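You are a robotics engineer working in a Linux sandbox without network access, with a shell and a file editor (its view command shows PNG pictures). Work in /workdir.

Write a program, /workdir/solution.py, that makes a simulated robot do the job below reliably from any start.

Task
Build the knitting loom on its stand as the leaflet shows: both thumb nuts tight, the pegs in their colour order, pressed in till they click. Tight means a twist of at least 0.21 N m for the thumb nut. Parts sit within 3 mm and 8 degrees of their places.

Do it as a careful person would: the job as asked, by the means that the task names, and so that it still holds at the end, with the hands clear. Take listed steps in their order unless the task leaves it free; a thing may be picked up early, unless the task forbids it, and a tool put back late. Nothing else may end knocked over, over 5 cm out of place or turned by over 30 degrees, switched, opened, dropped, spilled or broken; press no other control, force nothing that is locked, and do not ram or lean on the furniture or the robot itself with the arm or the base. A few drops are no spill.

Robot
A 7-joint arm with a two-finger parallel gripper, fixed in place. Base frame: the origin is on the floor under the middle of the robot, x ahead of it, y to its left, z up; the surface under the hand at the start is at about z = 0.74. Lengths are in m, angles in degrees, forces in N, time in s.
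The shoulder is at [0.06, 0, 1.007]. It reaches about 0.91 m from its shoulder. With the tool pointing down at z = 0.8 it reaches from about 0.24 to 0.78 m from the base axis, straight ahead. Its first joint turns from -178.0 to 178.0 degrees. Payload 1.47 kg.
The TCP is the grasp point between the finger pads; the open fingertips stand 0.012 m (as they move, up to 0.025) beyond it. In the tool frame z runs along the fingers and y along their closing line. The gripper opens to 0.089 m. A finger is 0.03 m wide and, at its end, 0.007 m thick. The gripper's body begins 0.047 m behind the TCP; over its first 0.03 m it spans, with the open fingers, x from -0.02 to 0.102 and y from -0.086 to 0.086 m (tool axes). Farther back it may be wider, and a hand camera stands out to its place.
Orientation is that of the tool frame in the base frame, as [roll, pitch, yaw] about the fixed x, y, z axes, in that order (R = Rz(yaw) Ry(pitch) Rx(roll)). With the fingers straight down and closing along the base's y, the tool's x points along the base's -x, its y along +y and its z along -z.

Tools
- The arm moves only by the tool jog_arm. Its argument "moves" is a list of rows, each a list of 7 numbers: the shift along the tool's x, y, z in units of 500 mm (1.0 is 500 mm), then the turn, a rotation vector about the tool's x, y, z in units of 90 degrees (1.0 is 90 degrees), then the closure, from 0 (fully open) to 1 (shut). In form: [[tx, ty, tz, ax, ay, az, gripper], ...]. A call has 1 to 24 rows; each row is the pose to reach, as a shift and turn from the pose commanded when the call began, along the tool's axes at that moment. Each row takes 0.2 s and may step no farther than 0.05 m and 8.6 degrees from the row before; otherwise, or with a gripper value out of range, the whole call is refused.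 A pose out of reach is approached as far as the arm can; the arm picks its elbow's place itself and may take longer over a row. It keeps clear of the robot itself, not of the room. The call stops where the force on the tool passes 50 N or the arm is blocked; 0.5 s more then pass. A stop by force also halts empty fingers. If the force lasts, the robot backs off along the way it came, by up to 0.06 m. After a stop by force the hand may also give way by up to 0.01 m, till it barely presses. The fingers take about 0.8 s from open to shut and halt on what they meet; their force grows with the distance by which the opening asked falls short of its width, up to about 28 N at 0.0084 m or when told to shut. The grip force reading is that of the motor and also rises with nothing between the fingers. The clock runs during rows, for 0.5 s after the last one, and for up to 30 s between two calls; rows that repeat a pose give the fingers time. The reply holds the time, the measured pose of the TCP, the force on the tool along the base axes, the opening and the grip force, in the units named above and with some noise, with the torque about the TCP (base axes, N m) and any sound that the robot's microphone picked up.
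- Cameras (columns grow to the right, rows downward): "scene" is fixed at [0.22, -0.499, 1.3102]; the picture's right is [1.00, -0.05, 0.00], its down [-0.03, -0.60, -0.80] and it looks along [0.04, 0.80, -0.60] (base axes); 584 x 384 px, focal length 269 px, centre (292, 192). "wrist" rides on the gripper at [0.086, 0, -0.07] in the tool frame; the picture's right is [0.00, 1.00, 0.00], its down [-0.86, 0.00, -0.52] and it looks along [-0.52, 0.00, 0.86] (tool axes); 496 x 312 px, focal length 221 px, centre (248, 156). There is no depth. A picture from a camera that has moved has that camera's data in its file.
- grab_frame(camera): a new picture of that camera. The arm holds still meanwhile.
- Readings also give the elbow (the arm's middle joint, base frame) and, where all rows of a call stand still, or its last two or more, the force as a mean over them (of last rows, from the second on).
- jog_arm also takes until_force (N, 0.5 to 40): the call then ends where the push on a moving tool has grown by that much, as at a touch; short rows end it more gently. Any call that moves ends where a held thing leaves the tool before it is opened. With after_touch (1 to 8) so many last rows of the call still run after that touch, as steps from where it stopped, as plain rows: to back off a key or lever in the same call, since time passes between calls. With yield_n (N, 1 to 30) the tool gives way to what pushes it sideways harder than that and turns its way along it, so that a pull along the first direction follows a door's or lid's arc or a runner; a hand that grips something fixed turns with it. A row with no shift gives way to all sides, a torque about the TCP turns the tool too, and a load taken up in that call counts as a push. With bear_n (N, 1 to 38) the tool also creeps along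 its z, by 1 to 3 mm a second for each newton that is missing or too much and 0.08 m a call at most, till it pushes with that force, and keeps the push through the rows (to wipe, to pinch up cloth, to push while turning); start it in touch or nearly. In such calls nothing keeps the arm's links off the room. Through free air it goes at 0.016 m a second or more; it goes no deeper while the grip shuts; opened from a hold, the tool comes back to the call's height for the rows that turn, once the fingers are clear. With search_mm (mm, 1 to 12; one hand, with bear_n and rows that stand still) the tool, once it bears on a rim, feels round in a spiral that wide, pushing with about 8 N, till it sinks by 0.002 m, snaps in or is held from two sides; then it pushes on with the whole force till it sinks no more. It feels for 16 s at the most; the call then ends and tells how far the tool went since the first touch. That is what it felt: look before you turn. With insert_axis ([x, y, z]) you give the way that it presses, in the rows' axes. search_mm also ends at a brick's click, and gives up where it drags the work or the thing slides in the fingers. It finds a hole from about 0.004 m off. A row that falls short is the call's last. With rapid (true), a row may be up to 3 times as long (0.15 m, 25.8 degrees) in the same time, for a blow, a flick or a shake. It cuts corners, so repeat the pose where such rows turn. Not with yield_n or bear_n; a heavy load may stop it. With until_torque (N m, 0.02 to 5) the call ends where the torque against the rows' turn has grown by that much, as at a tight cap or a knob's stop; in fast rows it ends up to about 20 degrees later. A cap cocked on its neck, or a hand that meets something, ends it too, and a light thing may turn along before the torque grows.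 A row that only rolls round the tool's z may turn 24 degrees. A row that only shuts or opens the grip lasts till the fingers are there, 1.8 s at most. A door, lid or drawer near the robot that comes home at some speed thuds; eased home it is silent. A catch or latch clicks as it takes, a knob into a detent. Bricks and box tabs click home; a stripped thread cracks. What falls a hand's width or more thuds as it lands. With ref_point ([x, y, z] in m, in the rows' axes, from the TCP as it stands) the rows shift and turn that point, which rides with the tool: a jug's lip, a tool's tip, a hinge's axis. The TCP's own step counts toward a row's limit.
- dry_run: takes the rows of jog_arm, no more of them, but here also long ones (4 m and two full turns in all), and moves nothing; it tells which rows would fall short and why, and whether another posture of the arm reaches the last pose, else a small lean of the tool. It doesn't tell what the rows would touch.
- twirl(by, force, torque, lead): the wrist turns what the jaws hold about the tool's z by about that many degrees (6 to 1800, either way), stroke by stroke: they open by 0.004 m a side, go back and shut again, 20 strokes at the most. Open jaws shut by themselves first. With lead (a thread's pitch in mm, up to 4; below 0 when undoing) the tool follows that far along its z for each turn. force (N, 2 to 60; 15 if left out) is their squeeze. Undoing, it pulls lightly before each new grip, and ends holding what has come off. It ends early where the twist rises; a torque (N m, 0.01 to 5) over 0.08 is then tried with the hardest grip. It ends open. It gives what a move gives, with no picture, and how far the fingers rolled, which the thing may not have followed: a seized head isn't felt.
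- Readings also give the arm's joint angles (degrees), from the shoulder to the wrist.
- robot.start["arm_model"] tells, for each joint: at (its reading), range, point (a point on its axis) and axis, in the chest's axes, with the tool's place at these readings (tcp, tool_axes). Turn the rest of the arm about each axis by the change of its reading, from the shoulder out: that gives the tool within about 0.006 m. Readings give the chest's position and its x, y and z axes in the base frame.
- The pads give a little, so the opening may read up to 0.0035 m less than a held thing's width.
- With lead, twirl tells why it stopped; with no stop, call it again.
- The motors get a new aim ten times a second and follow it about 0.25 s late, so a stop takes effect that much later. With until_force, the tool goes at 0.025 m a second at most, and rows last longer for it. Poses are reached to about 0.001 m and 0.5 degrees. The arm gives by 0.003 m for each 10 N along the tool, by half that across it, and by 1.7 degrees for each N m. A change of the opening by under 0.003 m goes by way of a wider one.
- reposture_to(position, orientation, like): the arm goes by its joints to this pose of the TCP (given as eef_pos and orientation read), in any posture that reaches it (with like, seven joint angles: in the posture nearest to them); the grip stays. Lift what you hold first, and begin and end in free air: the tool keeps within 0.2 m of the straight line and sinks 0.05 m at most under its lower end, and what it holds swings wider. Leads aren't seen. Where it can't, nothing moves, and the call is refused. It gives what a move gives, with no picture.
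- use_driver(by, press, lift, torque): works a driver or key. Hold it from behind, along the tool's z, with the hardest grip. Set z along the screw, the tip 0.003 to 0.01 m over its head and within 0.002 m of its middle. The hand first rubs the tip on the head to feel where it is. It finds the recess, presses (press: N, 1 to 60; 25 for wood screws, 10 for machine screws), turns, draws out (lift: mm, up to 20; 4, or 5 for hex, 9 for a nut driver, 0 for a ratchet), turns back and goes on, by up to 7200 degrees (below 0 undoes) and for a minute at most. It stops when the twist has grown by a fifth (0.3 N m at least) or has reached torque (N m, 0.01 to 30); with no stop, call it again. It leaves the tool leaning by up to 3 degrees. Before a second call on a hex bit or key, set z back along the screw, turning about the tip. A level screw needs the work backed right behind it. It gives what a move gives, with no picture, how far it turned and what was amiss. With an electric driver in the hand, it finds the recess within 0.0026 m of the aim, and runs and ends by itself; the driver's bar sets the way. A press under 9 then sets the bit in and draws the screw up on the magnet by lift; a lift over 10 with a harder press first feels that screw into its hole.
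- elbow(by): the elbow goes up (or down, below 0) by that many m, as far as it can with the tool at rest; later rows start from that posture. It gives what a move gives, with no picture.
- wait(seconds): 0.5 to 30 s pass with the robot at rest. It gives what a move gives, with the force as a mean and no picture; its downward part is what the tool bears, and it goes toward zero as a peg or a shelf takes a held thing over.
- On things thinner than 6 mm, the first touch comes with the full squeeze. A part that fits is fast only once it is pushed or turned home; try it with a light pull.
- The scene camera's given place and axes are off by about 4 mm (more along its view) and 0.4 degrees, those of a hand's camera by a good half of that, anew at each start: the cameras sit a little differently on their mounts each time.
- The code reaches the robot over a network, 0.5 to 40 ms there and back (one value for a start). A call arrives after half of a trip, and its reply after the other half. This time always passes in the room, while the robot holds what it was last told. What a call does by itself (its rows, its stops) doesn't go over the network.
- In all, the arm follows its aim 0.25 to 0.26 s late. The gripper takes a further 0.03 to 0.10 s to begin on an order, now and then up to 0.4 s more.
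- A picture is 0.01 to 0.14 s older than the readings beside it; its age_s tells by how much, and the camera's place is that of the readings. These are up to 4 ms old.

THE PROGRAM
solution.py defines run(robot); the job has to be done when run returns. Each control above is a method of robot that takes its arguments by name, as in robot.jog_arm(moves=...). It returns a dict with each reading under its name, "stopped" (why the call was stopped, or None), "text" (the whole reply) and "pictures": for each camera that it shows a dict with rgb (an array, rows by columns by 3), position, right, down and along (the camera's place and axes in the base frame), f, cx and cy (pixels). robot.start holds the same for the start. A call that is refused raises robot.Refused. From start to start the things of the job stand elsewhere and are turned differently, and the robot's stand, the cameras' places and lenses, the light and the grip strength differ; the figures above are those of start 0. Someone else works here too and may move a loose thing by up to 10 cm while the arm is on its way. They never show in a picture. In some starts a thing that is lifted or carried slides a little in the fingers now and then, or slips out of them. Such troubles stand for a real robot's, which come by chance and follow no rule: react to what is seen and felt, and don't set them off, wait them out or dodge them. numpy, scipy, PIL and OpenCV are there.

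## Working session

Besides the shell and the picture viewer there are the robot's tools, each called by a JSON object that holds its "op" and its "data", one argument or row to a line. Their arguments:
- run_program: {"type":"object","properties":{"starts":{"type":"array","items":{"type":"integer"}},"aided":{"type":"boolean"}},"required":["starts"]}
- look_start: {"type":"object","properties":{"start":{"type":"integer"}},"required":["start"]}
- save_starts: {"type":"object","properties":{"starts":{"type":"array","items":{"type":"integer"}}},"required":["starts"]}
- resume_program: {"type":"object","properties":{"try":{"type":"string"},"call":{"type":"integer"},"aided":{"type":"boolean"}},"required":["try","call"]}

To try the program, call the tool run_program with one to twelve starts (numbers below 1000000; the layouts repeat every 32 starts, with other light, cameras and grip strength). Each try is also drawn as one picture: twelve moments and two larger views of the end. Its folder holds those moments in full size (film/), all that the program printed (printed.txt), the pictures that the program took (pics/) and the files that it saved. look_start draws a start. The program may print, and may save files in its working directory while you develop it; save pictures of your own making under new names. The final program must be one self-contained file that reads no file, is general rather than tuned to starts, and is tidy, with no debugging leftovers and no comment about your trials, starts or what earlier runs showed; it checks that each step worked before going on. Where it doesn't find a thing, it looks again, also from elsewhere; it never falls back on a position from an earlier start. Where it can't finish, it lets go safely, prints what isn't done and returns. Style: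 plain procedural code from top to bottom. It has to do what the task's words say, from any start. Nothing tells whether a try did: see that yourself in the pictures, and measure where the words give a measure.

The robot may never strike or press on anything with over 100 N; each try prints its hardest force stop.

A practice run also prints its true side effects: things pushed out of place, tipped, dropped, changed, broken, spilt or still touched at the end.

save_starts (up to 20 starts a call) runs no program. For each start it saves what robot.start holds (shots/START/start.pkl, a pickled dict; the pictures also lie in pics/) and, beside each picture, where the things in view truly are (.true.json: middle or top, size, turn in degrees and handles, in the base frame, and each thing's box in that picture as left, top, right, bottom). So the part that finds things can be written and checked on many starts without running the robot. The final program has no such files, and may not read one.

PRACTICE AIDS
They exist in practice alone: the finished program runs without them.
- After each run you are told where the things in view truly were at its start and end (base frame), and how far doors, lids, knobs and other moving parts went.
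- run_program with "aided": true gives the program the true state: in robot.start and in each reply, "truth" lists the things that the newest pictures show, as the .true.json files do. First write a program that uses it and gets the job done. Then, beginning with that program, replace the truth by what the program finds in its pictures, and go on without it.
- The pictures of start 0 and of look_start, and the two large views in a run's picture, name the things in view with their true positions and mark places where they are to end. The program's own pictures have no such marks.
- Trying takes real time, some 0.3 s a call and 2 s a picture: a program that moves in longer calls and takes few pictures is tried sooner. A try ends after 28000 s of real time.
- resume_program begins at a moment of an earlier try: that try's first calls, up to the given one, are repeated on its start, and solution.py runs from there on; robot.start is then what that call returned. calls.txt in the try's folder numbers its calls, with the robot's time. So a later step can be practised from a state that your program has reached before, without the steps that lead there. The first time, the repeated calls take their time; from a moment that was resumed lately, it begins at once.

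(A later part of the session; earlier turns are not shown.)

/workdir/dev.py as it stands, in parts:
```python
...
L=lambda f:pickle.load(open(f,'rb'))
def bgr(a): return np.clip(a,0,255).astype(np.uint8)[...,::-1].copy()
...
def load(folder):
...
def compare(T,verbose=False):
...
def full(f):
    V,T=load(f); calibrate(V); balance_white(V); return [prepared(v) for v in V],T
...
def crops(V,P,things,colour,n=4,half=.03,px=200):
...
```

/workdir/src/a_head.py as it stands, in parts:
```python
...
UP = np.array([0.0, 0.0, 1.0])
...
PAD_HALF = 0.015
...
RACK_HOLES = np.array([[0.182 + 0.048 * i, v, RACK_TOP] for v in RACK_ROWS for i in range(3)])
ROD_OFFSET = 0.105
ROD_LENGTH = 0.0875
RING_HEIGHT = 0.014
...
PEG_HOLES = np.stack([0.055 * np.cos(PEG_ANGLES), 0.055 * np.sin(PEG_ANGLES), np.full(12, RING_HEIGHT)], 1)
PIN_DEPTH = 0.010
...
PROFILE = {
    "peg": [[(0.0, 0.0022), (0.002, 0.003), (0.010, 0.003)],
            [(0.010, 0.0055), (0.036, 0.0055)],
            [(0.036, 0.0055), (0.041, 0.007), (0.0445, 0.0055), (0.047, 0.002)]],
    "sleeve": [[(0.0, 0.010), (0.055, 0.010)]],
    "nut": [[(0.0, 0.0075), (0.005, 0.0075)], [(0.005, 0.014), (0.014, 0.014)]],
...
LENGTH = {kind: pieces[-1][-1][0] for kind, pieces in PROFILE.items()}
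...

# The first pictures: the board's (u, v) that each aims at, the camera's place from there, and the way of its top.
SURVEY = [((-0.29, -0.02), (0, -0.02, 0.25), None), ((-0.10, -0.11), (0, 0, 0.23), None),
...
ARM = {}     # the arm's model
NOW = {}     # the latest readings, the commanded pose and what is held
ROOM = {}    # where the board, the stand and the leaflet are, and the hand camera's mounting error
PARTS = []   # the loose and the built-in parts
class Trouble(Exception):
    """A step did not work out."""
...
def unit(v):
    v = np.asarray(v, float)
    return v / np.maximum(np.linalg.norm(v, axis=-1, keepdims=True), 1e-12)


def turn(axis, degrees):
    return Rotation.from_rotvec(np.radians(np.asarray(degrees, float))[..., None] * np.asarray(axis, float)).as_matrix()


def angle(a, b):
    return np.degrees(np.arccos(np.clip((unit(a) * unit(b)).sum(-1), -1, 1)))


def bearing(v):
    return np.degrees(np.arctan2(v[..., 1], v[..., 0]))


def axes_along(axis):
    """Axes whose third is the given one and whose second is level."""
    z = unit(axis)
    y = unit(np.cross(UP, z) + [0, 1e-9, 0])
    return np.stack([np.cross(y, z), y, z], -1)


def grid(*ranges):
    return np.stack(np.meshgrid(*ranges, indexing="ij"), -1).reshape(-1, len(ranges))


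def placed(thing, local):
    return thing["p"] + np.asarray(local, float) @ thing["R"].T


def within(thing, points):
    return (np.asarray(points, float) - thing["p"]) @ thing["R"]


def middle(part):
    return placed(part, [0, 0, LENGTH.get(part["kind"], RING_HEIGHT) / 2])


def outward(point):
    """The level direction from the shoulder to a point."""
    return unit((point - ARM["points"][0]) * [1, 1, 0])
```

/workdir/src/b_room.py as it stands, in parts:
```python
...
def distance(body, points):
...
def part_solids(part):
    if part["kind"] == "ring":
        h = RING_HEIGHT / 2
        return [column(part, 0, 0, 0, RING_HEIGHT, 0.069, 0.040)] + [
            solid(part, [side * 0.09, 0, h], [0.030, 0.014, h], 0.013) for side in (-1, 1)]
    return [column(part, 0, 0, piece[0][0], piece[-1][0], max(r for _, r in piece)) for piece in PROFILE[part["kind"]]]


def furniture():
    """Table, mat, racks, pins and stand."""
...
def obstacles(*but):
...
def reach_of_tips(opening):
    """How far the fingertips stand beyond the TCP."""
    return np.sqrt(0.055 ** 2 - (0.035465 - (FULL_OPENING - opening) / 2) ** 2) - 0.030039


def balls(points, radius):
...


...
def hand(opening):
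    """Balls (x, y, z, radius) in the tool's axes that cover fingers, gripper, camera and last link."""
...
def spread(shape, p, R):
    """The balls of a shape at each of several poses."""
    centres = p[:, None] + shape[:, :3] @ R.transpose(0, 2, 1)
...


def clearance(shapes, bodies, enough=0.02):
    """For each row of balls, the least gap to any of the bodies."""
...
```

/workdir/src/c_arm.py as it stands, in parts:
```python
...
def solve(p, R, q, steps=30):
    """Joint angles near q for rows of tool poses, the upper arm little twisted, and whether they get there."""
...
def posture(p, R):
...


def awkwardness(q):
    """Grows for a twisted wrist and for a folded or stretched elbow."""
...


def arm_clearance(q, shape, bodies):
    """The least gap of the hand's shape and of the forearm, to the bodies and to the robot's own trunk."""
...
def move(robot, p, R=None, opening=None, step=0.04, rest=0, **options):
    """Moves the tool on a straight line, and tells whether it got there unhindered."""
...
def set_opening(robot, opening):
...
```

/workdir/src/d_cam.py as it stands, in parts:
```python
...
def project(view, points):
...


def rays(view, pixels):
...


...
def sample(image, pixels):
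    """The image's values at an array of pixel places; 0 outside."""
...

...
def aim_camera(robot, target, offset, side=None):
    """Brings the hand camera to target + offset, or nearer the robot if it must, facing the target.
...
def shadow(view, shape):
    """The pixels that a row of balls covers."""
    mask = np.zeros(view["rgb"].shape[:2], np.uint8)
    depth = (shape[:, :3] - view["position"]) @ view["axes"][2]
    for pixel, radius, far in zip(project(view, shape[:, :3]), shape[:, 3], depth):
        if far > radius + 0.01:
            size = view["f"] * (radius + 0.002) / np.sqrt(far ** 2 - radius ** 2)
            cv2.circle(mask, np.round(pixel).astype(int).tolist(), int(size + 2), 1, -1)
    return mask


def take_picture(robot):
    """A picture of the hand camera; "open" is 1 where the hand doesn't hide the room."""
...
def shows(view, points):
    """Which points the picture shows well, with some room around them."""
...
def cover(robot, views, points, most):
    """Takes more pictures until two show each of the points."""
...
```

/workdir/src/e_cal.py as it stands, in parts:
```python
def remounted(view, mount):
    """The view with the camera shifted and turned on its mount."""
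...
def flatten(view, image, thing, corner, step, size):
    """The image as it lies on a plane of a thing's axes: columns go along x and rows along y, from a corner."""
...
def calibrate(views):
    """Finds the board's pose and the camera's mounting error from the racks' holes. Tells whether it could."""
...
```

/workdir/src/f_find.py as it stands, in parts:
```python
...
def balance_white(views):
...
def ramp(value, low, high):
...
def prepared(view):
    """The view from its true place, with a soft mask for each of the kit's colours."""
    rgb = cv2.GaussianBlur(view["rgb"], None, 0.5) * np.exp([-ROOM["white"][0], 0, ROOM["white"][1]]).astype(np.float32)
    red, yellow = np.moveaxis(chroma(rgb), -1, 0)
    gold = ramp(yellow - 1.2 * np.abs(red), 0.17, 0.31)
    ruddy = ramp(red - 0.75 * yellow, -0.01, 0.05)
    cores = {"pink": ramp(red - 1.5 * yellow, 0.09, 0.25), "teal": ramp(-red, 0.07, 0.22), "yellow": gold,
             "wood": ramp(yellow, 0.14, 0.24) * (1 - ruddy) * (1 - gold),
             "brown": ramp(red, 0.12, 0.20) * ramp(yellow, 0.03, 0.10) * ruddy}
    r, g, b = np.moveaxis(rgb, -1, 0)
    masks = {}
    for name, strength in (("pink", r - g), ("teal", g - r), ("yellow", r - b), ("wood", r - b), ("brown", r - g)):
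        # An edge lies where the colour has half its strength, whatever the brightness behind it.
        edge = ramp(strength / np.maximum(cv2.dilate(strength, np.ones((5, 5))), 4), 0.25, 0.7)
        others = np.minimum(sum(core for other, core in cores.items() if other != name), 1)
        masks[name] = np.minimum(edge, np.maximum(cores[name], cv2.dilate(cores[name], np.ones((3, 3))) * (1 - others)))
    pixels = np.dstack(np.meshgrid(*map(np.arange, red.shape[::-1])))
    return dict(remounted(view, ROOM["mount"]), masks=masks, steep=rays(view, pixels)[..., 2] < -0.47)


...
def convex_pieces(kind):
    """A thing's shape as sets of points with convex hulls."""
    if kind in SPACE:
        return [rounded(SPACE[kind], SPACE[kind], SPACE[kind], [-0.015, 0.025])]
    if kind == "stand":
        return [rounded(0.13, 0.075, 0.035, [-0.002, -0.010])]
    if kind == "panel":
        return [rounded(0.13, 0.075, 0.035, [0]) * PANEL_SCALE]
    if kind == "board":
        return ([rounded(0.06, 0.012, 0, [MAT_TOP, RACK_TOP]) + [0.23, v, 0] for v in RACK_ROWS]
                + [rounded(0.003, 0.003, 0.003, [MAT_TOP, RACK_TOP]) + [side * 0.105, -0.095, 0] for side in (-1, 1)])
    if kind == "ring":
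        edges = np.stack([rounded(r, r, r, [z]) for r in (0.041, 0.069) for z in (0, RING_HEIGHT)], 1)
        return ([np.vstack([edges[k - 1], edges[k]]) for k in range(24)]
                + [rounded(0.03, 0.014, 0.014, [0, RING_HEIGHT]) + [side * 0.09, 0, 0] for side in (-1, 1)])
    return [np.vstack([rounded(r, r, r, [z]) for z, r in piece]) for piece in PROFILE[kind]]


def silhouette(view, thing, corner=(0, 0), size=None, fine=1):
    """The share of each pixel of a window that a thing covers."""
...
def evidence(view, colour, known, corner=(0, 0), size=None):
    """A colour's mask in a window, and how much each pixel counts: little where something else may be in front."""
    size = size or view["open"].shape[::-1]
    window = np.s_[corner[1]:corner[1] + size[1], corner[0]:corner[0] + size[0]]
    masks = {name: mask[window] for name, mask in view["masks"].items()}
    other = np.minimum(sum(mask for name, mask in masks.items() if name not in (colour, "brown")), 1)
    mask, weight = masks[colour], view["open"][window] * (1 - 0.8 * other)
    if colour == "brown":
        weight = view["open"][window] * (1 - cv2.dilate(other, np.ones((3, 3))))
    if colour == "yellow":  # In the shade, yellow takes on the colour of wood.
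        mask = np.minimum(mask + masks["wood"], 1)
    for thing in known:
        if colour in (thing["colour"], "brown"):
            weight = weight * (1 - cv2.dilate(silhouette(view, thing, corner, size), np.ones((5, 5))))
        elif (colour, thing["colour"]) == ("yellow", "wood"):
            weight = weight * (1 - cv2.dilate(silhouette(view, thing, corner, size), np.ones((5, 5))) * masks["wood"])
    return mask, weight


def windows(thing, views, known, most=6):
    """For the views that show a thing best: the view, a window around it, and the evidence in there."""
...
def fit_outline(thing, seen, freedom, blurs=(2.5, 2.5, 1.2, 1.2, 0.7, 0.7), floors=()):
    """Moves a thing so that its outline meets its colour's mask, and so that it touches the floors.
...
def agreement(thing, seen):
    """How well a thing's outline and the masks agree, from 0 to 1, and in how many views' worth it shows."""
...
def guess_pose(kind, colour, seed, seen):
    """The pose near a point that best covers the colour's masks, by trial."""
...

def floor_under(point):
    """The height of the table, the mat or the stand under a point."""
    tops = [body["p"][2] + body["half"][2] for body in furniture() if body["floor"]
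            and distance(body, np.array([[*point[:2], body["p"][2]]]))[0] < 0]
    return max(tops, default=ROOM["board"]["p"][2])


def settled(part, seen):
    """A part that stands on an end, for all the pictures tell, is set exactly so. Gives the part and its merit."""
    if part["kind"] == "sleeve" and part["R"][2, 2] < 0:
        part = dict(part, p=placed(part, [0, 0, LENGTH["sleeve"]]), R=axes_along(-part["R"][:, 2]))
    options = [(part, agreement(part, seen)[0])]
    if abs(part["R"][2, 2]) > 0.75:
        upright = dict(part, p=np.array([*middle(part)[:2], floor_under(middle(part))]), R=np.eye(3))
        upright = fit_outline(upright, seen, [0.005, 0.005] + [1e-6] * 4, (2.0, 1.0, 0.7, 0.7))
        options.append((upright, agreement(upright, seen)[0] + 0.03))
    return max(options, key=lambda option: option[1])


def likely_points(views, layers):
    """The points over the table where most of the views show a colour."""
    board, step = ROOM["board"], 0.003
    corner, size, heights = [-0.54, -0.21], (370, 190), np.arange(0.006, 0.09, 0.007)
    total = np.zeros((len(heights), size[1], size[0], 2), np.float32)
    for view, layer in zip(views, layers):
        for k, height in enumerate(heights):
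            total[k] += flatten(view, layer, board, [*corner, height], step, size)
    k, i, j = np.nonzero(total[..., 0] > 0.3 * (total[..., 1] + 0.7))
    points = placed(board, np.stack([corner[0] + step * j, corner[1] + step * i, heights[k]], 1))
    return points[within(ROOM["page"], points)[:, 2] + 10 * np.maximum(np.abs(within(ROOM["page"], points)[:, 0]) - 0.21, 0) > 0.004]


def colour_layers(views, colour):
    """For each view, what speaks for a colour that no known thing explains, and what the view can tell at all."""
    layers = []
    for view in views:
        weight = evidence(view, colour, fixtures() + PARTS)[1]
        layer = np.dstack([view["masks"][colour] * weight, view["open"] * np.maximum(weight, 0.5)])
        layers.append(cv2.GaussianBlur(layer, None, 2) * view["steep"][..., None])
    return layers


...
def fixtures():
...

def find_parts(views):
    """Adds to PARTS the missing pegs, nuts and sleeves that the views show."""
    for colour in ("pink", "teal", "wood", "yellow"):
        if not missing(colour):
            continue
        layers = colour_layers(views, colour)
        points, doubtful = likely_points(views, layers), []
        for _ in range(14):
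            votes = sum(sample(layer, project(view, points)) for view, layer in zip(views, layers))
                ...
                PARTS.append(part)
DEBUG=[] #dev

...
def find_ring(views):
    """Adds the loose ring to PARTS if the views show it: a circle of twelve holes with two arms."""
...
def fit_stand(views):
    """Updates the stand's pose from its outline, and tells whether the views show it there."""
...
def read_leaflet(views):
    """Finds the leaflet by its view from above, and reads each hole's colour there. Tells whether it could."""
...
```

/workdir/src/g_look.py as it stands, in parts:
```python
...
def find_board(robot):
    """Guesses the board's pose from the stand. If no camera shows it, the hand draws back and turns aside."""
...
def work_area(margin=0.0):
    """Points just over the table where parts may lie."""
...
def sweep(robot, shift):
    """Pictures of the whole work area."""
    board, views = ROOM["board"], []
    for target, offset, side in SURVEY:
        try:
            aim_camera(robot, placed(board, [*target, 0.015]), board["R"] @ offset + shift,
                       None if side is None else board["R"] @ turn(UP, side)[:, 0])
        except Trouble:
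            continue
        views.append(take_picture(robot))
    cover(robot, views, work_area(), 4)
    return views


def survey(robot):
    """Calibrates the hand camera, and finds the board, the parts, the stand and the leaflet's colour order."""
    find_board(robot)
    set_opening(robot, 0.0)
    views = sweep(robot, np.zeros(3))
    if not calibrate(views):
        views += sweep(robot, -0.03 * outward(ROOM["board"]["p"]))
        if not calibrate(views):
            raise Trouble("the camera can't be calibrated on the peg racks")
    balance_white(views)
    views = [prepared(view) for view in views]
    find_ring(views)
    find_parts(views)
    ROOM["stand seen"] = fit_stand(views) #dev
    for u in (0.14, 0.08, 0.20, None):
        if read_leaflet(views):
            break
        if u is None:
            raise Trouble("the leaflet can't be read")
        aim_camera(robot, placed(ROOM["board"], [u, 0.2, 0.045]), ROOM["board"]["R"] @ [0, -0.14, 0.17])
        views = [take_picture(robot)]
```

```bash
cd /workdir && cat > t15.py <<'E'
exec(open('dev.py').read())
f='runs/018_start46'
V,T=load(f); A,R_,P,N=L(f+'/state.pkl'); ROOM.update(R_); V=[prepared(v) for v in V]
for p in P:
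    if p['colour']=='teal': print(middle(p),angle(p['R'][:,2],UP),within(ROOM['board'],middle(p)))
PARTS[:]=[p for p in P if p['colour']!='teal']; DEBUG.clear(); find_parts(V)
print('   ',[(c,k,round(float(s),2),round(float(m),2),round(float(n),1),middle(p).round(3)) for c,k,s,m,n,p in DEBUG])
ims=crops(V,np.array([0.558,0.118,0.763]),[p for p in PARTS if p['colour']=='teal'],'teal',n=3,half=.06)
# table extents
rows=[]
for g in ['runs/018_start46','runs/018_start47','runs/018_start51','runs/017_start57']:
    V,T=load(g); calibrate(V); acc=np.zeros((200,400,3)); w=np.zeros((200,400,1))+1e-6
    for v in V:
        v=remounted(v,ROOM['mount']); px=np.dstack(np.meshgrid(np.arange(496),np.arange(312))); o=v['open']*(rays(v,px)[...,2]<-.3)
        acc+=flatten(v,v['rgb']*o[...,None].astype(np.float32),ROOM['board'],[-.6,-.3,0],.003,(400,200)); w+=flatten(v,o.astype(np.float32),ROOM['board'],[-.6,-.3,0],.003,(400,200))[...,None]
    rows.append(bgr(acc/w)[::-1])
cv2.imwrite('v/a.png',np.vstack([np.hstack(ims),np.hstack(rows[:3])]))
E
python3 t15.py
```

```text
[0.6106 0.3435 0.7548] 89.66374267973384 [0.2441 0.1304 0.0149]
[0.4997 0.2794 0.762 ] 61.60973369245289 [0.211  0.0067 0.0222]
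[0.5717 0.1688 0.7634] 0.0 [ 0.3401 -0.0208  0.0235]
[0.7653 0.0136 0.752 ] 107.90418130429191 [0.5867 0.0061 0.0122]
    [('teal', 'peg', 0.87, 0.83, 5.4, array([0.611, 0.344, 0.755])), ('teal', 'peg', 0.86, 0.8, 5.4, array([0.5  , 0.279, 0.762])), ('teal', 'peg', 0.85, 0.8, 5.4, array([0.5  , 0.279, 0.762])), ('teal', 'peg', 0.76, 0.62, 1.8, array([0.562, 0.118, 0.763])), ('teal', 'peg', 0.75, 0.69, 3.0, array([0.572, 0.169, 0.763])), ('teal', 'peg', 0.73, 0.7, 3.9, array([0.572, 0.169, 0.763])), ('teal', 'peg', 0.71, 0.62, 1.8, array([0.562, 0.118, 0.763])), ('teal', 'peg', 0.7, 0.7, 3.9, array([0.572, 0.169, 0.763])), ('teal', 'peg', 0.69, 0.62, 1.8, array([0.562, 0.118, 0.763])), ('teal', 'peg', 0.65, 0.66, 1.5, array([0.765, 0.014, 0.752])), ('teal', 'peg', 0.59, 0.8, 5.4, array([0.5  , 0.279, 0.762])), ('teal', 'peg', 0.59, 0.49, 1.0, array([0.752, 0.001, 0.766])), ('teal', 'peg', 0.59, 0.52, 0.9, array([ 0.751, -0.015,  0.76 ]))]
```

View /workdir/v/a.png

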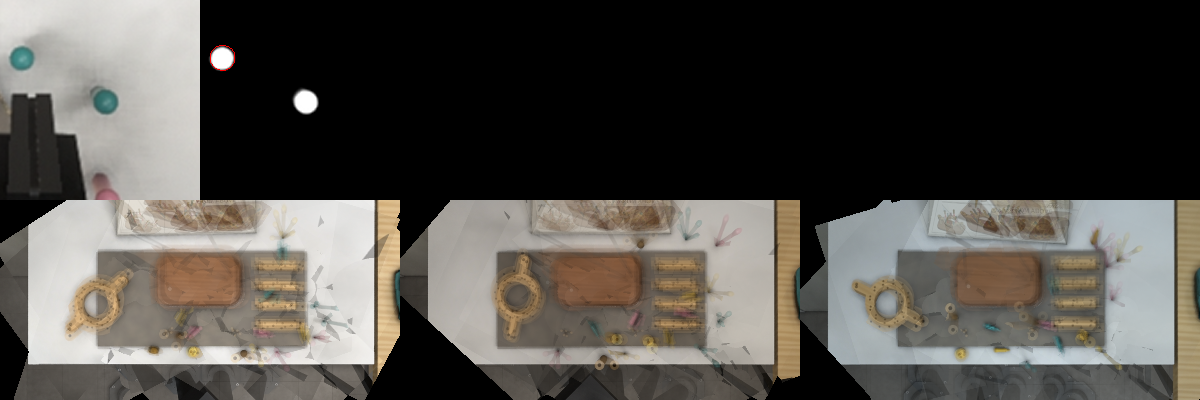

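```bash
cd /workdir && sed -i 's/corner, size, heights = \[-0.54, -0.21\], (370, 190), np.arange(0.006, 0.09, 0.007)/corner, size, heights = [-0.52, -0.21], (335, 190), np.arange(0.006, 0.11, 0.007)/' src/f_find.py && cat > t15.py <<'E'
exec(open('dev.py').read())
f='runs/018_start46'
V,T=load(f); A,R_,P,N=L(f+'/state.pkl'); ROOM.update(R_); V=[prepared(v) for v in V]
PARTS[:]=[p for p in P if p['colour']!='teal']; DEBUG.clear(); find_parts(V)
rows=[]
for p in [p for p in PARTS if p['colour']=='teal'][2:]:
    seen=windows(p,V,[q for q in PARTS if q is not p]); ims=[]
    print([np.round(agreement(p,[s]),2) for s in seen])
    for v,c,sz,m,w in seen:
        sl=np.s_[c[1]:c[1]+sz[1],c[0]:c[0]+sz[0]]; r=lambda a:cv2.resize(a,(110,130))
        ims+=[r(bgr(v['rgb'][sl])),r(bgr(np.dstack([silhouette(v,p,c,sz),m,w*.5])*255))]
    rows.append(np.hstack(ims+[ims[0]*0]*(12-len(ims))))
cv2.imwrite('v/a.png',np.vstack(rows))
E
python3 t15.py
```

```text
[array([0.79, 1.01], dtype=float32), array([0.8 , 1.08], dtype=float32), array([0.62, 0.29], dtype=float32), array([0.26, 0.62], dtype=float32), array([0., 0.], dtype=float32), array([0., 0.], dtype=float32)]
[array([0.58, 1.04], dtype=float32), array([0.8 , 0.57], dtype=float32), array([0., 0.], dtype=float32), array([0., 0.], dtype=float32), array([0., 0.], dtype=float32)]
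```

View /workdir/v/a.png

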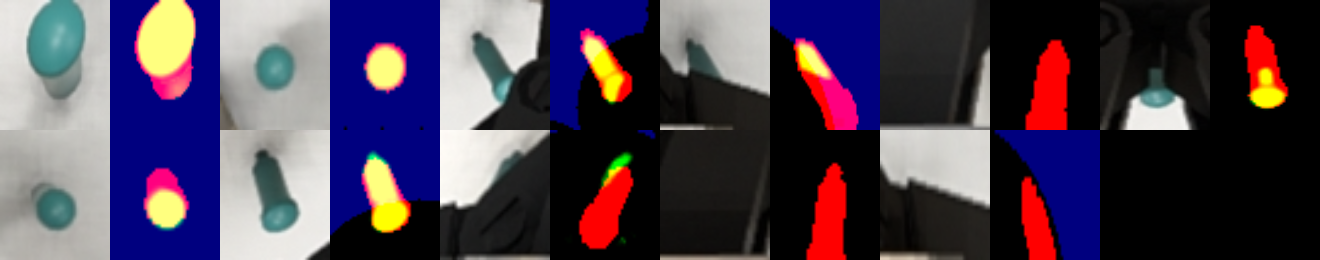

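```bash
cd /workdir && python3 - <<'E'
s=open('src/f_find.py').read()
a=s.index('def find_parts(views):'); b=s.index('DEBUG=[] #dev')
s=s[:a]+'''def find_parts(views, least):
    """Adds to PARTS the missing pegs, nuts and sleeves that match the views that well. Gives the doubtful places."""
    places = []
    for colour in ("pink", "teal", "wood", "yellow"):
        if not missing(colour):
            continue
        layers = colour_layers(views, colour)
        points, doubtful = likely_points(views, layers), []
        for _ in range(12):
            votes = sum(sample(layer, project(view, points)) for view, layer in zip(views, layers))
            share = votes[:, 0] / (votes[:, 1] + 0.7)
            if not missing(colour) or share.max(initial=0) < 0.3:
                break
            seed = points[share.argmax()]
            points = points[(share > 0.3) & (np.linalg.norm(points - seed, axis=1) > 0.012)]
            part, merit, shown = part_near(seed, colour, views)
            DEBUG.append((colour, part and part["kind"], share.max(), merit, shown, part)) #dev
            if merit > 0.8 and shown > 1.4:
                PARTS.append(part)
                layers = colour_layers(views, colour)
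            elif merit > 0.4:
                doubtful.append((merit, part))
                points = points[np.linalg.norm(points - middle(part), axis=1) > 0.02]
        for _, part in sorted(doubtful, key=lambda entry: -entry[0]):
            merit, shown = agreement(part, windows(part, views, fixtures() + PARTS))
            if part["kind"] in missing(colour) and merit > least + 0.08 * (colour == "wood") and shown > 1.1:
                PARTS.append(part)
            elif missing(colour):
                places.append(middle(part))
    return places
'''+s[b:]
a=s.index('def find_parts(views, least):')
s=s[:a]+'''def part_near(seed, colour, views):
    """The missing part that best explains a colour near a point, its merit, and in how many views' worth it shows."""
    space = {"kind": "space", "colour": colour, "p": seed - 0.007 * UP, "R": np.eye(3)}
    seen = windows(space, views, fixtures() + PARTS)
    floors = [body for body in supports() if distance(body, seed[None])[0] < 0.06]
    if not seen or not floors:
        return None, 0, 0
    fits = [fit_outline(pose, seen, [0.02] * 3 + [1] * 3, (2.5, 2.0, 1.2), floors)
            for kind in missing(colour) for pose in guess_pose(kind, colour, seed, seen)]
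    part = max(fits, key=lambda pose: agreement(pose, seen)[0])
    part, merit = settled(fit_outline(part, seen, [0.02] * 3 + [1] * 3, (1.2, 0.7, 0.7), floors), seen)
    return part, merit, agreement(part, seen)[1]


'''+s[a:]
a=s.index('def floor_under(point):'); b=s.index('def settled(')
s=s[:a]+'''def supports():
    """What a loose part may rest on."""
    return furniture() + [body for part in PARTS if part["kind"] == "ring" for body in part_solids(part)]


def floor_under(points):
    """The height of the table, the mat or the stand under each point."""
    heights = np.full(len(points), ROOM["board"]["p"][2])
    for body in furniture():
        if body["floor"]:
            over = distance(body, points * [1, 1, 0] + body["p"][2] * UP) < 0
            heights[over] = np.maximum(heights[over], body["p"][2] + body["half"][2])
    return heights


'''+s[b:]
s=s.replace('floor_under(middle(part))]','floor_under(middle(part)[None])[0]]')
open('src/f_find.py','w').write(s)
s=open('src/d_cam.py').read()
s=s.replace('''            size = view["f"] * (radius + 0.002) / np.sqrt(far ** 2 - radius ** 2)
''','''            stretch = np.hypot(1, min(1, np.linalg.norm(pixel - view["centre"]) / view["f"]))
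            size = stretch * view["f"] * (radius + 0.002) / np.sqrt(far ** 2 - radius ** 2)
''')
open('src/d_cam.py','w').write(s)
s=open('src/g_look.py').read()
s=s.replace("cover(robot, views, work_area(), 4)","cover(robot, views, work_area(), 7)")
a=s.index('def survey(robot):')
s=s[:a]+'''def close_look(robot, point):
    """Two near pictures of a point, from its left and its right."""
    views, out = [], outward(point)
    for side in (-1, 1):
        try:
            aim_camera(robot, point, 0.16 * UP - 0.03 * out + side * 0.07 * np.cross(UP, out))
        except Trouble:
            continue
        views.append(take_picture(robot))
    return views


def all_known():
    return len(PARTS) == 17


def identify(robot, views):
    """Finds the missing parts in the views, with a closer look at what is doubtful."""
    if not any(part["kind"] == "ring" for part in PARTS):
        find_ring(views)
    doubtful = find_parts(views, 0.76)
    for point in doubtful[:4]:
        if not all_known():
            views += close_look(robot, point)
            find_parts(views, 0.62)


def survey(robot):
    """Calibrates the hand camera, and finds the board, the parts, the stand and the leaflet's colour order."""
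    find_board(robot)
    set_opening(robot, 0.0)
    views = sweep(robot, np.zeros(3))
    if not calibrate(views):
        views += sweep(robot, -0.03 * outward(ROOM["board"]["p"]))
        if not calibrate(views):
            raise Trouble("the camera can't be calibrated on the peg racks")
    balance_white(views)
    views = [prepared(view) for view in views]
    for u in (0.14, 0.08, 0.20, None):
        if read_leaflet(views):
            break
        if u is None:
            raise Trouble("the leaflet can't be read")
        aim_camera(robot, placed(ROOM["board"], [u, 0.2, 0.045]), ROOM["board"]["R"] @ [0, -0.14, 0.17])
        views.append(take_picture(robot))
    fit_stand(views)
    identify(robot, views)
    ROOM["stand seen"] = fit_stand(views) #dev


'''
open('src/g_look.py','w').write(s)
E
cat > src/h_plan.py <<'E'
# ---------------------------------------------------------------- planning

def pad_point(lean, bite, width):
    """The point of the pad where a part's axis passes, if the pad's foremost corner goes that far beyond it."""
    side, ahead = -np.sign(lean) * np.cos(np.radians(lean)).round(6), abs(np.sin(np.radians(lean)))
    inset = bite / (abs(side) + ahead)
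    return np.array([np.sign(side) * (PAD_HALF - inset), 0, reach_of_tips(width) - inset])


@functools.lru_cache
def holds(kind):
    """Ways to hold a part: its pose in the tool's axes, the grip's width, and a cost. The plainest come first."""
    if kind == "ring":
        poses = [(turn([0, 1, 0], 180) @ turn(UP, 90 * side - around), side, around)
                 for around in (90, 75, 105, 60, 120) for side in (-1, 1)]
        return [{"p": np.array([0, -0.055 * side, reach_of_tips(0.031) + 0.002]), "R": R, "width": 0.031,
                 "span": 0.036, "lean": 0, "cost": abs(around - 90)} for R, side, around in poses]
    along = np.arange(0, LENGTH[kind], 0.0005)
    radii = np.interp(along, *np.vstack(PROFILE[kind]).T)
    span = 2 * radii.max()
    found = [{"p": (reach_of_tips(span) + height) * UP, "R": turn([0, 1, 0], 180), "width": span, "span": span,
              "lean": 0, "cost": 8 * k} for k, height in enumerate(TIPS_AT[kind])]
    for lean, bite, height in itertools.product(LEANS, (0.009, 0.0045), GRIP_AT[kind]):
        R = turn([0, 1, 0], 180 + lean)
        x, _, z = (pad_point(lean, bite, span) + np.outer(along - height, R[:, 2])).T
        inside = np.minimum(PAD_HALF - np.abs(x), reach_of_tips(span) - z)
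        surely, maybe = (radii[inside > margin].max(initial=0) for margin in (0.0015, -0.0015))
        if surely > 0.37 * span and maybe - surely < 0.0002:
            contact = 0.0005 * np.sum((inside > 0) & (radii > surely - 0.0002))
            cost = 15 + 0.2 * min(abs(lean), 180 - abs(lean)) + 1500 * max(0.015 - contact, 0)
            found.append({"p": pad_point(lean, bite, 2 * surely) - height * R[:, 2], "R": R, "width": 2 * surely,
                          "span": span, "lean": lean, "cost": cost})
    for lean, side in itertools.product((45, 60, 90, 120, 135), (-1, 1)):  # by both ends
        R, width = turn([1, 0, 0], 90 * side), LENGTH[kind]
        found.append({"p": pad_point(lean, 0.3 * span, width) - width / 2 * R[:, 2], "R": R, "width": width,
                      "span": width, "lean": 90, "cost": 70})
    return found


def symmetries(part):
    """The sets of axes that leave a part as it is."""
    if part["kind"] == "ring":
        return part["R"] @ turn(UP, [0, 180])
    axes = axes_along(part["R"][:, 2]) @ turn(UP, np.arange(0, 360, 10))
    return np.vstack([axes, axes @ turn([1, 0, 0], 180)]) if part["kind"] == "sleeve" else axes


def stances(part, options, bodies, gap):
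    """For each hold, the best pose for the hand to take or leave a part in, with a free way in from above."""
    turns, rise = symmetries(part), part.get("rise", 0.06)
    which = np.repeat(np.arange(len(options)), len(turns))
    R = np.vstack([turns @ hold["R"].T for hold in options])
    centres = np.array([middle(dict(hold, kind=part["kind"])) for hold in options])
    p = middle(part) - np.einsum("nij,nj->ni", R, centres[which])
    way = unit(UP - R[:, :, 1] * R[:, 2:, 1])
    room = np.where((R[:, 2, 2] < -0.3) & (np.abs(R[:, 2, 1]) < 0.55), 0.02, 0.0)
    spans = np.array([hold["span"] for hold in options]).round(3)[which]
    for span in np.unique(spans):
        shape = hand(round(span + gap, 3)) + [0, 0, reach_of_tips(span) - reach_of_tips(span + gap), 0]
        for lift in np.r_[0, 0.008, np.arange(0.018, rise, 0.012), rise]:
            k = np.flatnonzero((spans == span) & (room > 0.15 * gap))
            if len(k):
                room[k] = np.minimum(room[k], clearance(spread(shape, p[k] + lift * way[k], R[k]), bodies))
    k = np.flatnonzero(room > 0.15 * gap)
    best = [{"cost": np.inf}] * len(options)
    if len(k) == 0:
        return best
    low, fine = posture(p[k], R[k])
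    high, also = solve(p[k] + rise * way[k], R[k], low, 10)
    fine &= also & (np.abs(high - low).max(1) < 45) & (arm_clearance(low, hand(0.02)[-8:], bodies) > 0.008)
    costs = (0.3 * np.maximum(awkwardness(low), awkwardness(high)) + 4000 * np.maximum(0.008 - room[k], 0)
             + 1.2 * angle(way[k], UP) + 0.03 * np.abs(high - NOW["q"]).max(1))
    for i in np.flatnonzero(fine):
        if costs[i] < best[which[k[i]]]["cost"]:
            best[which[k[i]]] = {"cost": costs[i], "p": p[k[i]], "R": R[k[i]], "way": rise * way[k[i]], "q": high[i],
                                 "hold": options[which[k[i]]], "opening": spans[k[i]] + gap}
    return best


def loom_places(kind, colour):
    """Where the parts of a kind and colour belong. "entry" is how far over its seat a part meets the rod or hole."""
    stand, sleeve = ROOM["stand"], LENGTH["sleeve"]
    if kind == "peg":
        ring = next((part for part in PARTS if part["kind"] == "ring" and part["built"]), loom_places("ring", "wood")[0])
        entry, points = PIN_DEPTH, placed(ring, PEG_HOLES[np.array(ROOM["plan"]) == colour] - PIN_DEPTH * UP)
    else:
        height = {"sleeve": 0, "ring": sleeve, "nut": sleeve + RING_HEIGHT}[kind]
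        offsets = [0] if kind == "ring" else [-ROD_OFFSET, ROD_OFFSET]
        entry, points = ROD_LENGTH - height, placed(stand, [[offset, 0, height] for offset in offsets])
    return [{"kind": kind, "colour": colour, "built": True, "p": p, "R": stand["R"], "entry": entry,
             "rise": max(0.06, entry + 0.015)} for p in points]


def vacant(places):
    return [place for place in places if not any(
        part["kind"] == place["kind"] and np.linalg.norm(part["p"] - place["p"]) < 0.012 for part in PARTS)]


def loose(kind=None, colour=None):
    return [part for part in PARTS if not part["built"] and kind in (None, part["kind"]) and colour in (None, part["colour"])]


def room_around(points, bodies):
    return clearance(balls(points, 0)[:, None], bodies, 0.08)


def rack_places(part):
    """The handiest free holes in the racks, where a peg can be stood up."""
    points = placed(ROOM["board"], RACK_HOLES)
    room = room_around(points, [body for other in PARTS if other is not part for body in part_solids(other)])
    worth = room - 0.3 * np.abs(np.linalg.norm(points - ARM["points"][0], axis=1) - 0.55)
    worth[np.linalg.norm(points - middle(part), axis=1) < 0.02] = -1
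    return [dict(part, p=points[k] - PIN_DEPTH * UP, R=np.eye(3), entry=PIN_DEPTH)
            for k in np.argsort(-worth) if room[k] > 0.012 and worth[k] > -1][:5] * (part["kind"] == "peg")


def rest_places(part):
    """Poses, standing and lying, for a part on the two roomiest level spots."""
    size = 0.125 if part["kind"] == "ring" else 0.035
    points = placed(ROOM["board"], grid(np.arange(-0.42, 0.43, 0.02), np.arange(-0.11, 0.14, 0.02), [0]))
    points[:, 2] = floor_under(points)
    rims = (points[:, None] + min(size, 0.06) * turn(UP, np.arange(0, 360, 45))[:, 0]).reshape(-1, 3)
    level = np.abs(floor_under(rims) - rims[:, 2]).reshape(-1, 8).max(1) < 0.001
    bodies = [body for body in obstacles(part) if body["p"][2] + body["half"][2] > ROOM["board"]["p"][2] + 0.015]
    room = clearance(balls(points + 0.01 * UP, size)[:, None], bodies, 0.06)
    worth = room - 0.2 * np.abs(np.linalg.norm(points - ARM["points"][0], axis=1) - 0.55)
    worth[~level | (room < 0)] = -np.inf
    places = []
    for _ in range(2):
        spot, out = points[worth.argmax()], outward(points[worth.argmax()])
        if worth.max() == -np.inf:
            break
        worth[np.linalg.norm(points - spot, axis=1) < 0.07] = -np.inf
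        if part["kind"] != "peg":
            places.append(dict(part, p=spot, R=axes_along(UP) if part["kind"] != "ring" else part["R"], entry=0))
        if part["kind"] != "ring":
            centre = spot + np.vstack(PROFILE[part["kind"]])[:, 1].max() * UP
            places += [dict(part, p=centre - axis * LENGTH[part["kind"]] / 2, R=axes_along(axis), entry=0)
                       for axis in turn(UP, np.arange(0, 360, 60)) @ out]
    return places


def lies_flat(part):
    rim = part["p"] + 0.014 * turn(UP, np.arange(0, 360, 45))[:, 0]
    return part["R"][2, 2] > 0.999 and np.abs(floor_under(rim) - part["p"][2]).max() < 0.002


def stance_costs(poses, options, bodies, gap):
    """A table of stances for poses and holds, and one of their costs."""
    table = [stances(pose, options, bodies, gap) for pose in poses]
    costs = np.array([[stance["cost"] for stance in row] for row in table]).reshape(len(poses), len(options))
    leans = np.abs([hold["lean"] for hold in options])
    for pose, row in zip(poses, costs):
        if pose["built"]:
            row += np.where(leans > 0, LEAN_COST[pose["kind"]], 0)
        elif pose["R"][2, 2] < 0.5 and "entry" in pose:
            row += 30
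    return table, costs


def plan_part(part, goals, bodies, gap, plain=False):
    """The first move of the cheapest chain that brings a part to a goal, by way of rests if need be."""
    options = [hold for hold in holds(part["kind"]) if hold["lean"] == 0 or not plain]
    (takes,), (first,) = stance_costs([part], options, bodies, gap)
    if first.min() == np.inf or not goals:
        return None
    extra = np.array([hold["cost"] for hold in options]) + MOVE_COST
    places, costs = list(goals), stance_costs(goals, options, bodies, gap)[1]
    unsure = part["kind"] == "nut" and goals[0]["built"] and not lies_flat(part)
    for rests in ([], rack_places(part), rest_places(part))[:1 if plain else 3]:
        places, costs = places + rests, np.vstack([costs, stance_costs(rests, options, bodies, gap)[1]])
        ahead = np.r_[np.zeros(len(goals)), np.full(len(places) - len(goals), np.inf)]
        for _ in range(2):
            ahead = np.minimum(ahead, (costs + extra + (costs + ahead[:, None]).min(0)).min(1))
        totals = first + extra + costs + ahead[:, None]
        totals[:len(goals) * unsure] = np.inf
        place, hold = np.unravel_index(totals.argmin(), totals.shape)
        if totals.min() < GOOD_ENOUGH * (1 + bool(rests)):
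            break
    if totals.min() < np.inf:
        return {"cost": totals.min(), "part": part, "take": takes[hold], "goal": places[place]}


def plan(parts, goals):
    """The next move toward bringing one of the parts to one of the goals, or None."""
    for gap, plain in ((0.010, True), (0.010, False), (0.005, False)):
        moves = []
        for part in sorted(parts, key=lambda part: -room_around(middle(part)[None], obstacles(part)[5:])[0]):
            moves += filter(None, [plan_part(part, goals, obstacles(part), gap, plain)])
            if moves and moves[-1]["cost"] < GOOD_ENOUGH:
                break
        if moves:
            return min(moves, key=lambda move: move["cost"])


E
python3 - <<'E'
s=open('/workdir/src/a_head.py').read()
s=s.replace('''# The first pictures''','''# Holds: how high the fingertips stand on a part gripped from above; heights and leans for other grips.
TIPS_AT = {"peg": (0.016, 0.028), "sleeve": (0.028, 0.040), "nut": (0.003,)}
GRIP_AT = {"peg": (0.016, 0.021, 0.026, 0.040), "sleeve": (0.012, 0.028, 0.043), "nut": (0.0095,)}
LEANS = [side * lean for lean in (15, 30, 45, 60, 70, 90, 120, 135, 150) for side in (1, -1)]
LEAN_COST = {"peg": 10, "sleeve": 90, "nut": np.inf, "ring": 0}
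MOVE_COST = 50
GOOD_ENOUGH = 160

# The first pictures''')
open('/workdir/src/a_head.py','w').write(s)
E
cat > mkstate.py <<'E'
exec(open('dev.py').read())
import os
os.makedirs('lay',exist_ok=True)
for f in sys.argv[1:]:
    n=int(f.split('start')[1])%32
    V,T=full(f); fit_stand(V); ok=read_leaflet(V); find_ring(V); find_parts(V,.62); fit_stand(V); o,E=compare(T)
    print(n,len(PARTS),ok,[x for x in o if 'MISS' in x],flush=True)
    pickle.dump((ARM,ROOM,PARTS,NOW),open(f'lay/{n}.pkl','wb'))
E
export OMP_NUM_THREADS=1; (python3 mkstate.py runs/016_* runs/017_start45 > tmp/m1.txt 2>&1 &) ; python3 mkstate.py runs/017_start{57,58,59,61} runs/018_* ; sleep 15; cat tmp/m1.txt
```

```text
25 17 True []
26 17 True []
27 17 True []
29 17 True []
11 17 True []
12 17 True []
14 16 True ['MISS teal peg [0.558, 0.118, 0.763] 0']
15 16 True ['MISS wood sleeve [0.225, 0.221, 0.767] 0']
16 17 True []
17 17 True []
18 17 True []
19 17 True []
0 17 True []
1 17 True []
2 17 True []
3 17 True ['MISS yellow nut [0.425, 0.26, 0.756] 0']
4 17 True []
5 17 True []
6 17 True ['MISS yellow nut [0.458, 0.223, 0.747] 0']
7 16 True ['MISS wood sleeve [0.291, 0.233, 0.767] 0']
8 17 True []
9 17 True []
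10 17 True []
13 17 True []
```

```bash
cd /workdir && export OMP_NUM_THREADS=1; cat > t15.py <<'E'
exec(open('dev.py').read())
rows=[]
for f,P,col in [('runs/018_start47',[0.225, 0.221, 0.767],'wood'),('runs/016_start39',[0.291, 0.233, 0.767],'wood'),('runs/016_start35',[0.425, 0.26, 0.756],'yellow'),('runs/016_start38',[0.458, 0.223, 0.747],'yellow')]:
    V,T=full(f); fit_stand(V); ok=read_leaflet(V); find_ring(V); DEBUG.clear(); d=find_parts(V,.62)
    print(f,[(k,round(float(s),2),round(float(m),2),round(float(n),1),p and middle(p).round(3)) for c,k,s,m,n,p in DEBUG if c==col and p and (np.linalg.norm(middle(p)-P)<.04 or m<.8)],len(d))
    rows.append(np.hstack(crops(V,np.array(P),[p for p in PARTS if p['colour']==col],col,n=4,half=.05,px=150)))
cv2.imwrite('v/a.png',np.vstack(rows))
E
python3 t15.py
```

```text
runs/018_start47 [('sleeve', 0.81, 0.42, 5.3, array([0.582, 0.434, 0.774])), ('sleeve', 0.8, 0.31, 4.2, array([0.522, 0.502, 0.775])), ('sleeve', 0.79, 0.48, 5.2, array([0.604, 0.396, 0.77 ]))] 6
runs/016_start39 [('sleeve', 0.81, 0.43, 4.4, array([0.73 , 0.36 , 0.767])), ('sleeve', 0.78, 0.34, 3.7, array([0.633, 0.465, 0.767]))] 2
runs/016_start35 [('nut', 0.82, 0.75, 2.7, array([0.424, 0.262, 0.752])), ('nut', 0.77, 0.81, 2.4, array([0.432, 0.254, 0.764]))] 2
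runs/016_start38 [('peg', 0.87, 0.78, 4.4, array([0.674, 0.117, 0.756])), ('peg', 0.83, 0.7, 3.3, array([0.667, 0.09 , 0.754])), ('peg', 0.77, 0.74, 2.3, array([0.668, 0.09 , 0.756])), ('nut', 0.62, 0.75, 3.1, array([0.462, 0.221, 0.755])), ('nut', 0.59, 0.76, 3.0, array([0.464, 0.218, 0.755]))] 2
```

View /workdir/v/a.png

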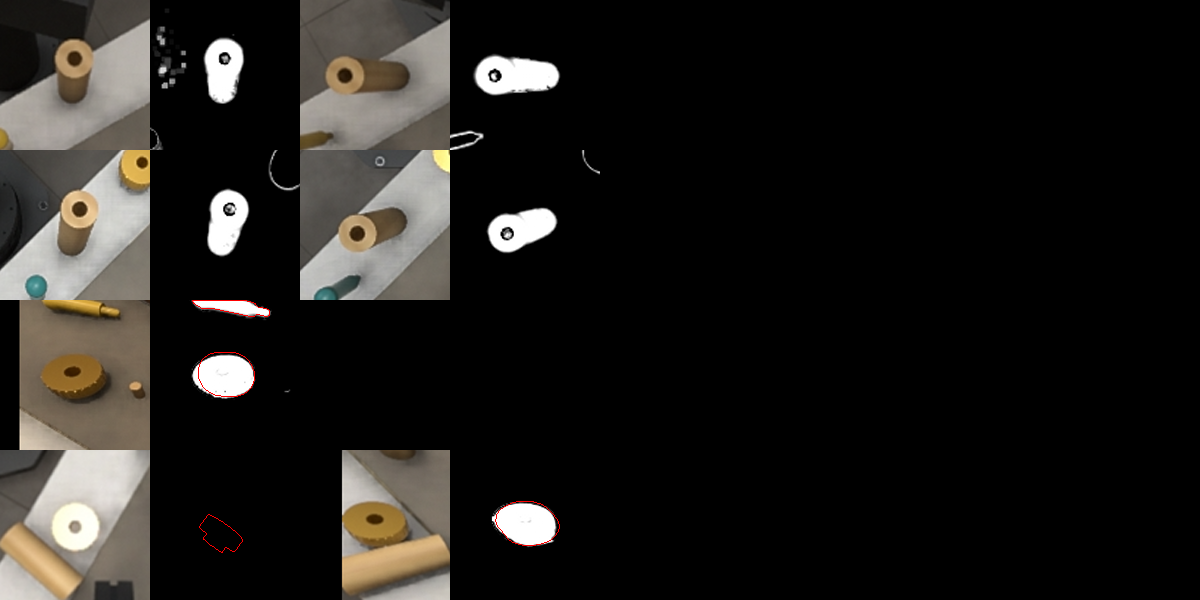

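```bash
cd /workdir && export OMP_NUM_THREADS=1; python3 - <<'E'
s=open('src/f_find.py').read()
s=s.replace('''        mask = np.minimum(mask + masks["wood"], 1)
''','''        mask, weight = np.minimum(mask + masks["wood"], 1), weight * (1 - 0.85 * view["glare"][window])
''')
s=s.replace('''    return dict(remounted(view, ROOM["mount"]), masks=masks, steep=rays(view, pixels)[..., 2] < -0.47)''',
'''    glare = cv2.dilate(ramp(view["rgb"][..., :2].min(2), 238, 250), np.ones((3, 3)))
    return dict(remounted(view, ROOM["mount"]), masks=masks, glare=glare, steep=rays(view, pixels)[..., 2] < -0.47)''')
s=s.replace('''        layer = np.dstack([view["masks"][colour] * weight, view["open"] * np.maximum(weight, 0.5)])''',
'''        printed = silhouette(view, dict(ROOM["page"], kind="page"))
        layer = np.dstack([view["masks"][colour] * weight * (1 - 0.6 * printed), view["open"] * np.maximum(weight, 0.5)])''')
s=s.replace('''    if kind == "panel":''','''    if kind == "page":
        return [grid([-0.21, 0.21], [0, 0.12], [0])]
    if kind == "panel":''')
s=s.replace('''            if part["kind"] in missing(colour) and merit > least''','''            if min(np.linalg.norm(middle(part) - middle(other)) for other in PARTS + [ROOM["stand"] | {"kind": "stand"}]) < 0.009:
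                continue
            if part["kind"] in missing(colour) and merit > least''') if False else s
s=s.replace('''    return part, merit, agreement(part, seen)[1]
''','''    doubled = any(distance(body, middle(part)[None])[0] < 0.003 for other in PARTS for body in part_solids(other))
    return part, 0 if doubled else merit, agreement(part, seen)[1]
''')
open('src/f_find.py','w').write(s)
E
(python3 mkstate.py runs/016_start{35,38} runs/018_start46 > tmp/m1.txt 2>&1 &) ; python3 mkstate.py runs/016_start39 runs/018_start47 runs/018_start51; cat tmp/m1.txt
cat > t16.py <<'E'
exec(open('dev.py').read())
def setup(n):
    A,R_,P,N=L(f'lay/{n}.pkl'); ARM.update(A); ROOM.clear(); ROOM.update(R_); PARTS[:]=P; NOW.update(N)
def desc(p):
    b=within(ROOM['board'],middle(p)); return f"{p['colour'][0]}{p['kind']}({b[0]:.3f},{b[1]:.3f},{b[2]:.3f} r{np.linalg.norm((p['p']-ARM['points'][0])[:2]):.2f} t{angle(p['R'][:,2],UP):.0f} az{bearing(p['R'][:,2]@ROOM['board']['R']):.0f})"
STEPS=[('sleeve','wood'),('ring','wood'),('nut','yellow'),('peg','pink'),('peg','teal'),('peg','yellow')]
if __name__=='__main__':
  for n in map(int,sys.argv[1:]):
    setup(n); t0=time.time(); out=[]; bad=[]
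    for kind,col in STEPS:
        for k in range(14):
            goals=vacant(loom_places(kind,col))
            goals=[g for g in loom_places(kind,col) if not any(p['built'] and np.linalg.norm(p['p']-g['p'])<.005 and p['kind']==kind for p in PARTS)]
            if not goals or not loose(kind,col): break
            m=plan(loose(kind,col),goals)
            if m is None:
                for p,g in zip(loose(kind,col),goals): bad.append(desc(p)); p.update(p=g['p'],R=g['R'],built=True)
                break
            g=m['goal']; h=m['take']['hold']
            out.append(f"{kind[0]}{h['lean']}{'e' if h['width']>.04 or (kind=='nut' and h['width']<.02) else ''}{'n' if m['take']['opening']-h['span']<.007 else ''}"+('' if g['built'] else '>R' if g['entry'] else '>S'))
            m['part'].update(p=g['p'],R=g['R'],built=g['built'])
    print(n,f'{time.time()-t0:.0f}s',' '.join(out),'\n    BAD' if bad else '',*bad,flush=True)
E
python3 - <<'E'
exec(open('/workdir/dev.py').read())
for k in ('peg','sleeve','nut','ring'): print(k,len(holds(k)))
print([(h['lean'],round(h['width']*1000),round(h['cost'])) for h in holds('peg') if h['lean']>=0])
E
python3 t16.py 0 1
```

```text
7 17 True []
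15 16 True ['MISS wood sleeve [0.225, 0.221, 0.767] 0']
19 17 True []
3 17 True ['MISS yellow nut [0.425, 0.26, 0.756] 0']
6 17 True []
peg 130
sleeve 120
nut 47
ring 10
[(0, 14, 0), (0, 14, 8), (15, 14, 39), (15, 14, 39), (15, 14, 39), (15, 11, 18), (15, 14, 39), (30, 11, 21), (30, 14, 42), (30, 11, 28), (30, 11, 28), (30, 11, 28), (30, 14, 42), (45, 11, 24), (45, 11, 24), (45, 14, 45), (45, 11, 34), (45, 11, 34), (45, 11, 34), (45, 14, 45), (60, 11, 28), (60, 11, 27), (60, 11, 27), (60, 14, 48), (60, 11, 34), (60, 11, 34), (60, 11, 34), (60, 14, 48), (70, 11, 31), (70, 11, 29), (70, 11, 29), (70, 14, 50), (70, 11, 36), (70, 11, 30), (70, 11, 30), (70, 14, 50), (90, 11, 33), (90, 14, 54), (90, 11, 33), (90, 14, 54), (120, 11, 27), (120, 14, 48), (120, 11, 34), (120, 11, 34), (120, 11, 34), (120, 14, 48), (135, 11, 24), (135, 11, 24), (135, 14, 45), (135, 11, 34), (135, 11, 34), (135, 11, 34), (135, 14, 45), (150, 11, 22), (150, 11, 21), (150, 11, 21), (150, 14, 42), (150, 11, 28), (150, 11, 28), (150, 11, 28), (150, 14, 42), (90, 47, 70), (90, 47, 70), (90, 47, 70), (90, 47, 70), (90, 47, 70), (90, 47, 70), (90, 47, 70), (90, 47, 70), (90, 47, 70), (90, 47, 70)]
0 119s s0 s0 r0 n0 n0 p0 p-60 p-30 p70>S p45 p0 p0 p-30 p90e>S p30 p0 p30 p90e>S p30 p90e>S p30 
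1 33s s0 s0 r0 n0 n0 p0 p0 p-45 p45>R p0 p0 p0 p0 p0 p0 p90en>S p-30 
    BAD tpeg(0.270,0.067,0.016 r0.63 t89 az19) ypeg(0.160,0.055,0.016 r0.58 t90 az12)
```

```bash
cd /workdir && export OMP_NUM_THREADS=1; cat > t15.py <<'E'
exec(open('dev.py').read())
V,T=full('runs/018_start47'); fit_stand(V); ok=read_leaflet(V); find_ring(V); DEBUG.clear(); d=find_parts(V,.62)
print([(k,round(float(s),2),round(float(m),2),round(float(n),1),p and within(ROOM['board'],middle(p)).round(3)) for c,k,s,m,n,p in DEBUG if c=='wood'])
E
python3 t15.py; python3 -m cProfile -s tottime t16.py 1 | head -25
```

```text
[('sleeve', 0.91, 0.93, 5.5, array([0.121, 0.164, 0.028])), (None, 0.74, 0.0, 0.0, None), (None, 0.74, 0.0, 0.0, None), (None, 0.74, 0.0, 0.0, None), (None, 0.74, 0.0, 0.0, None), (None, 0.74, 0.0, 0.0, None), (None, 0.74, 0.0, 0.0, None), (None, 0.74, 0.0, 0.0, None), (None, 0.74, 0.0, 0.0, None), (None, 0.74, 0.0, 0.0, None), (None, 0.74, 0.0, 0.0, None), (None, 0.74, 0.0, 0.0, None)]
1 37s s0 s0 r0 n0 n0 p0 p0 p-45 p45>R p0 p0 p0 p0 p0 p0 p90en>S p-30 
    BAD tpeg(0.270,0.067,0.016 r0.63 t89 az19) ypeg(0.160,0.055,0.016 r0.58 t90 az12)
         2796673 function calls (2778928 primitive calls) in 37.461 seconds

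   Ordered by: internal time

   ncalls  tottime  percall  cumtime  percall filename:lineno(function)
      906    9.060    0.010   22.008    0.024 b_room.py:106(clearance)
    49467    7.166    0.000    9.560    0.000 b_room.py:13(distance)
     3388    2.896    0.001    4.391    0.001 c_arm.py:11(forward)
     3234    2.571    0.001    2.666    0.001 _linalg.py:1689(svd)
      154    2.504    0.016   12.022    0.078 c_arm.py:23(solve)
    49469    2.358    0.000    2.394    0.000 a_head.py:110(within)
      742    1.383    0.002    1.432    0.002 b_room.py:100(spread)
     2718    1.279    0.000    1.703    0.001 b_room.py:109(<genexpr>)
    50472    1.017    0.000    1.017    0.000 {method 'nonzero' of 'numpy.ndarray' objects}
    24208    0.978    0.000    1.009    0.000 a_head.py:83(turn)
     3080    0.591    0.000    0.693    0.000 _linalg.py:382(solve)
    25253    0.495    0.000    0.495    0.000 {method 'astype' of 'numpy.ndarray' objects}
       93    0.304    0.003   35.760    0.385 h_plan.py:48(stances)
     7157    0.268    0.000    0.286    0.000 shape_base.py:380(stack)
     3234    0.257    0.000    0.445    0.000 numeric.py:2373(isclose)
    19362    0.257    0.000    0.257    0.000 {method 'reduce' of 'numpy.ufunc' objects}
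     3662    0.236    0.000    0.594    0.000 numeric.py:1556(cross)
     3234    0.232    0.000    0.271    0.000 _linalg.py:2380(det)
```

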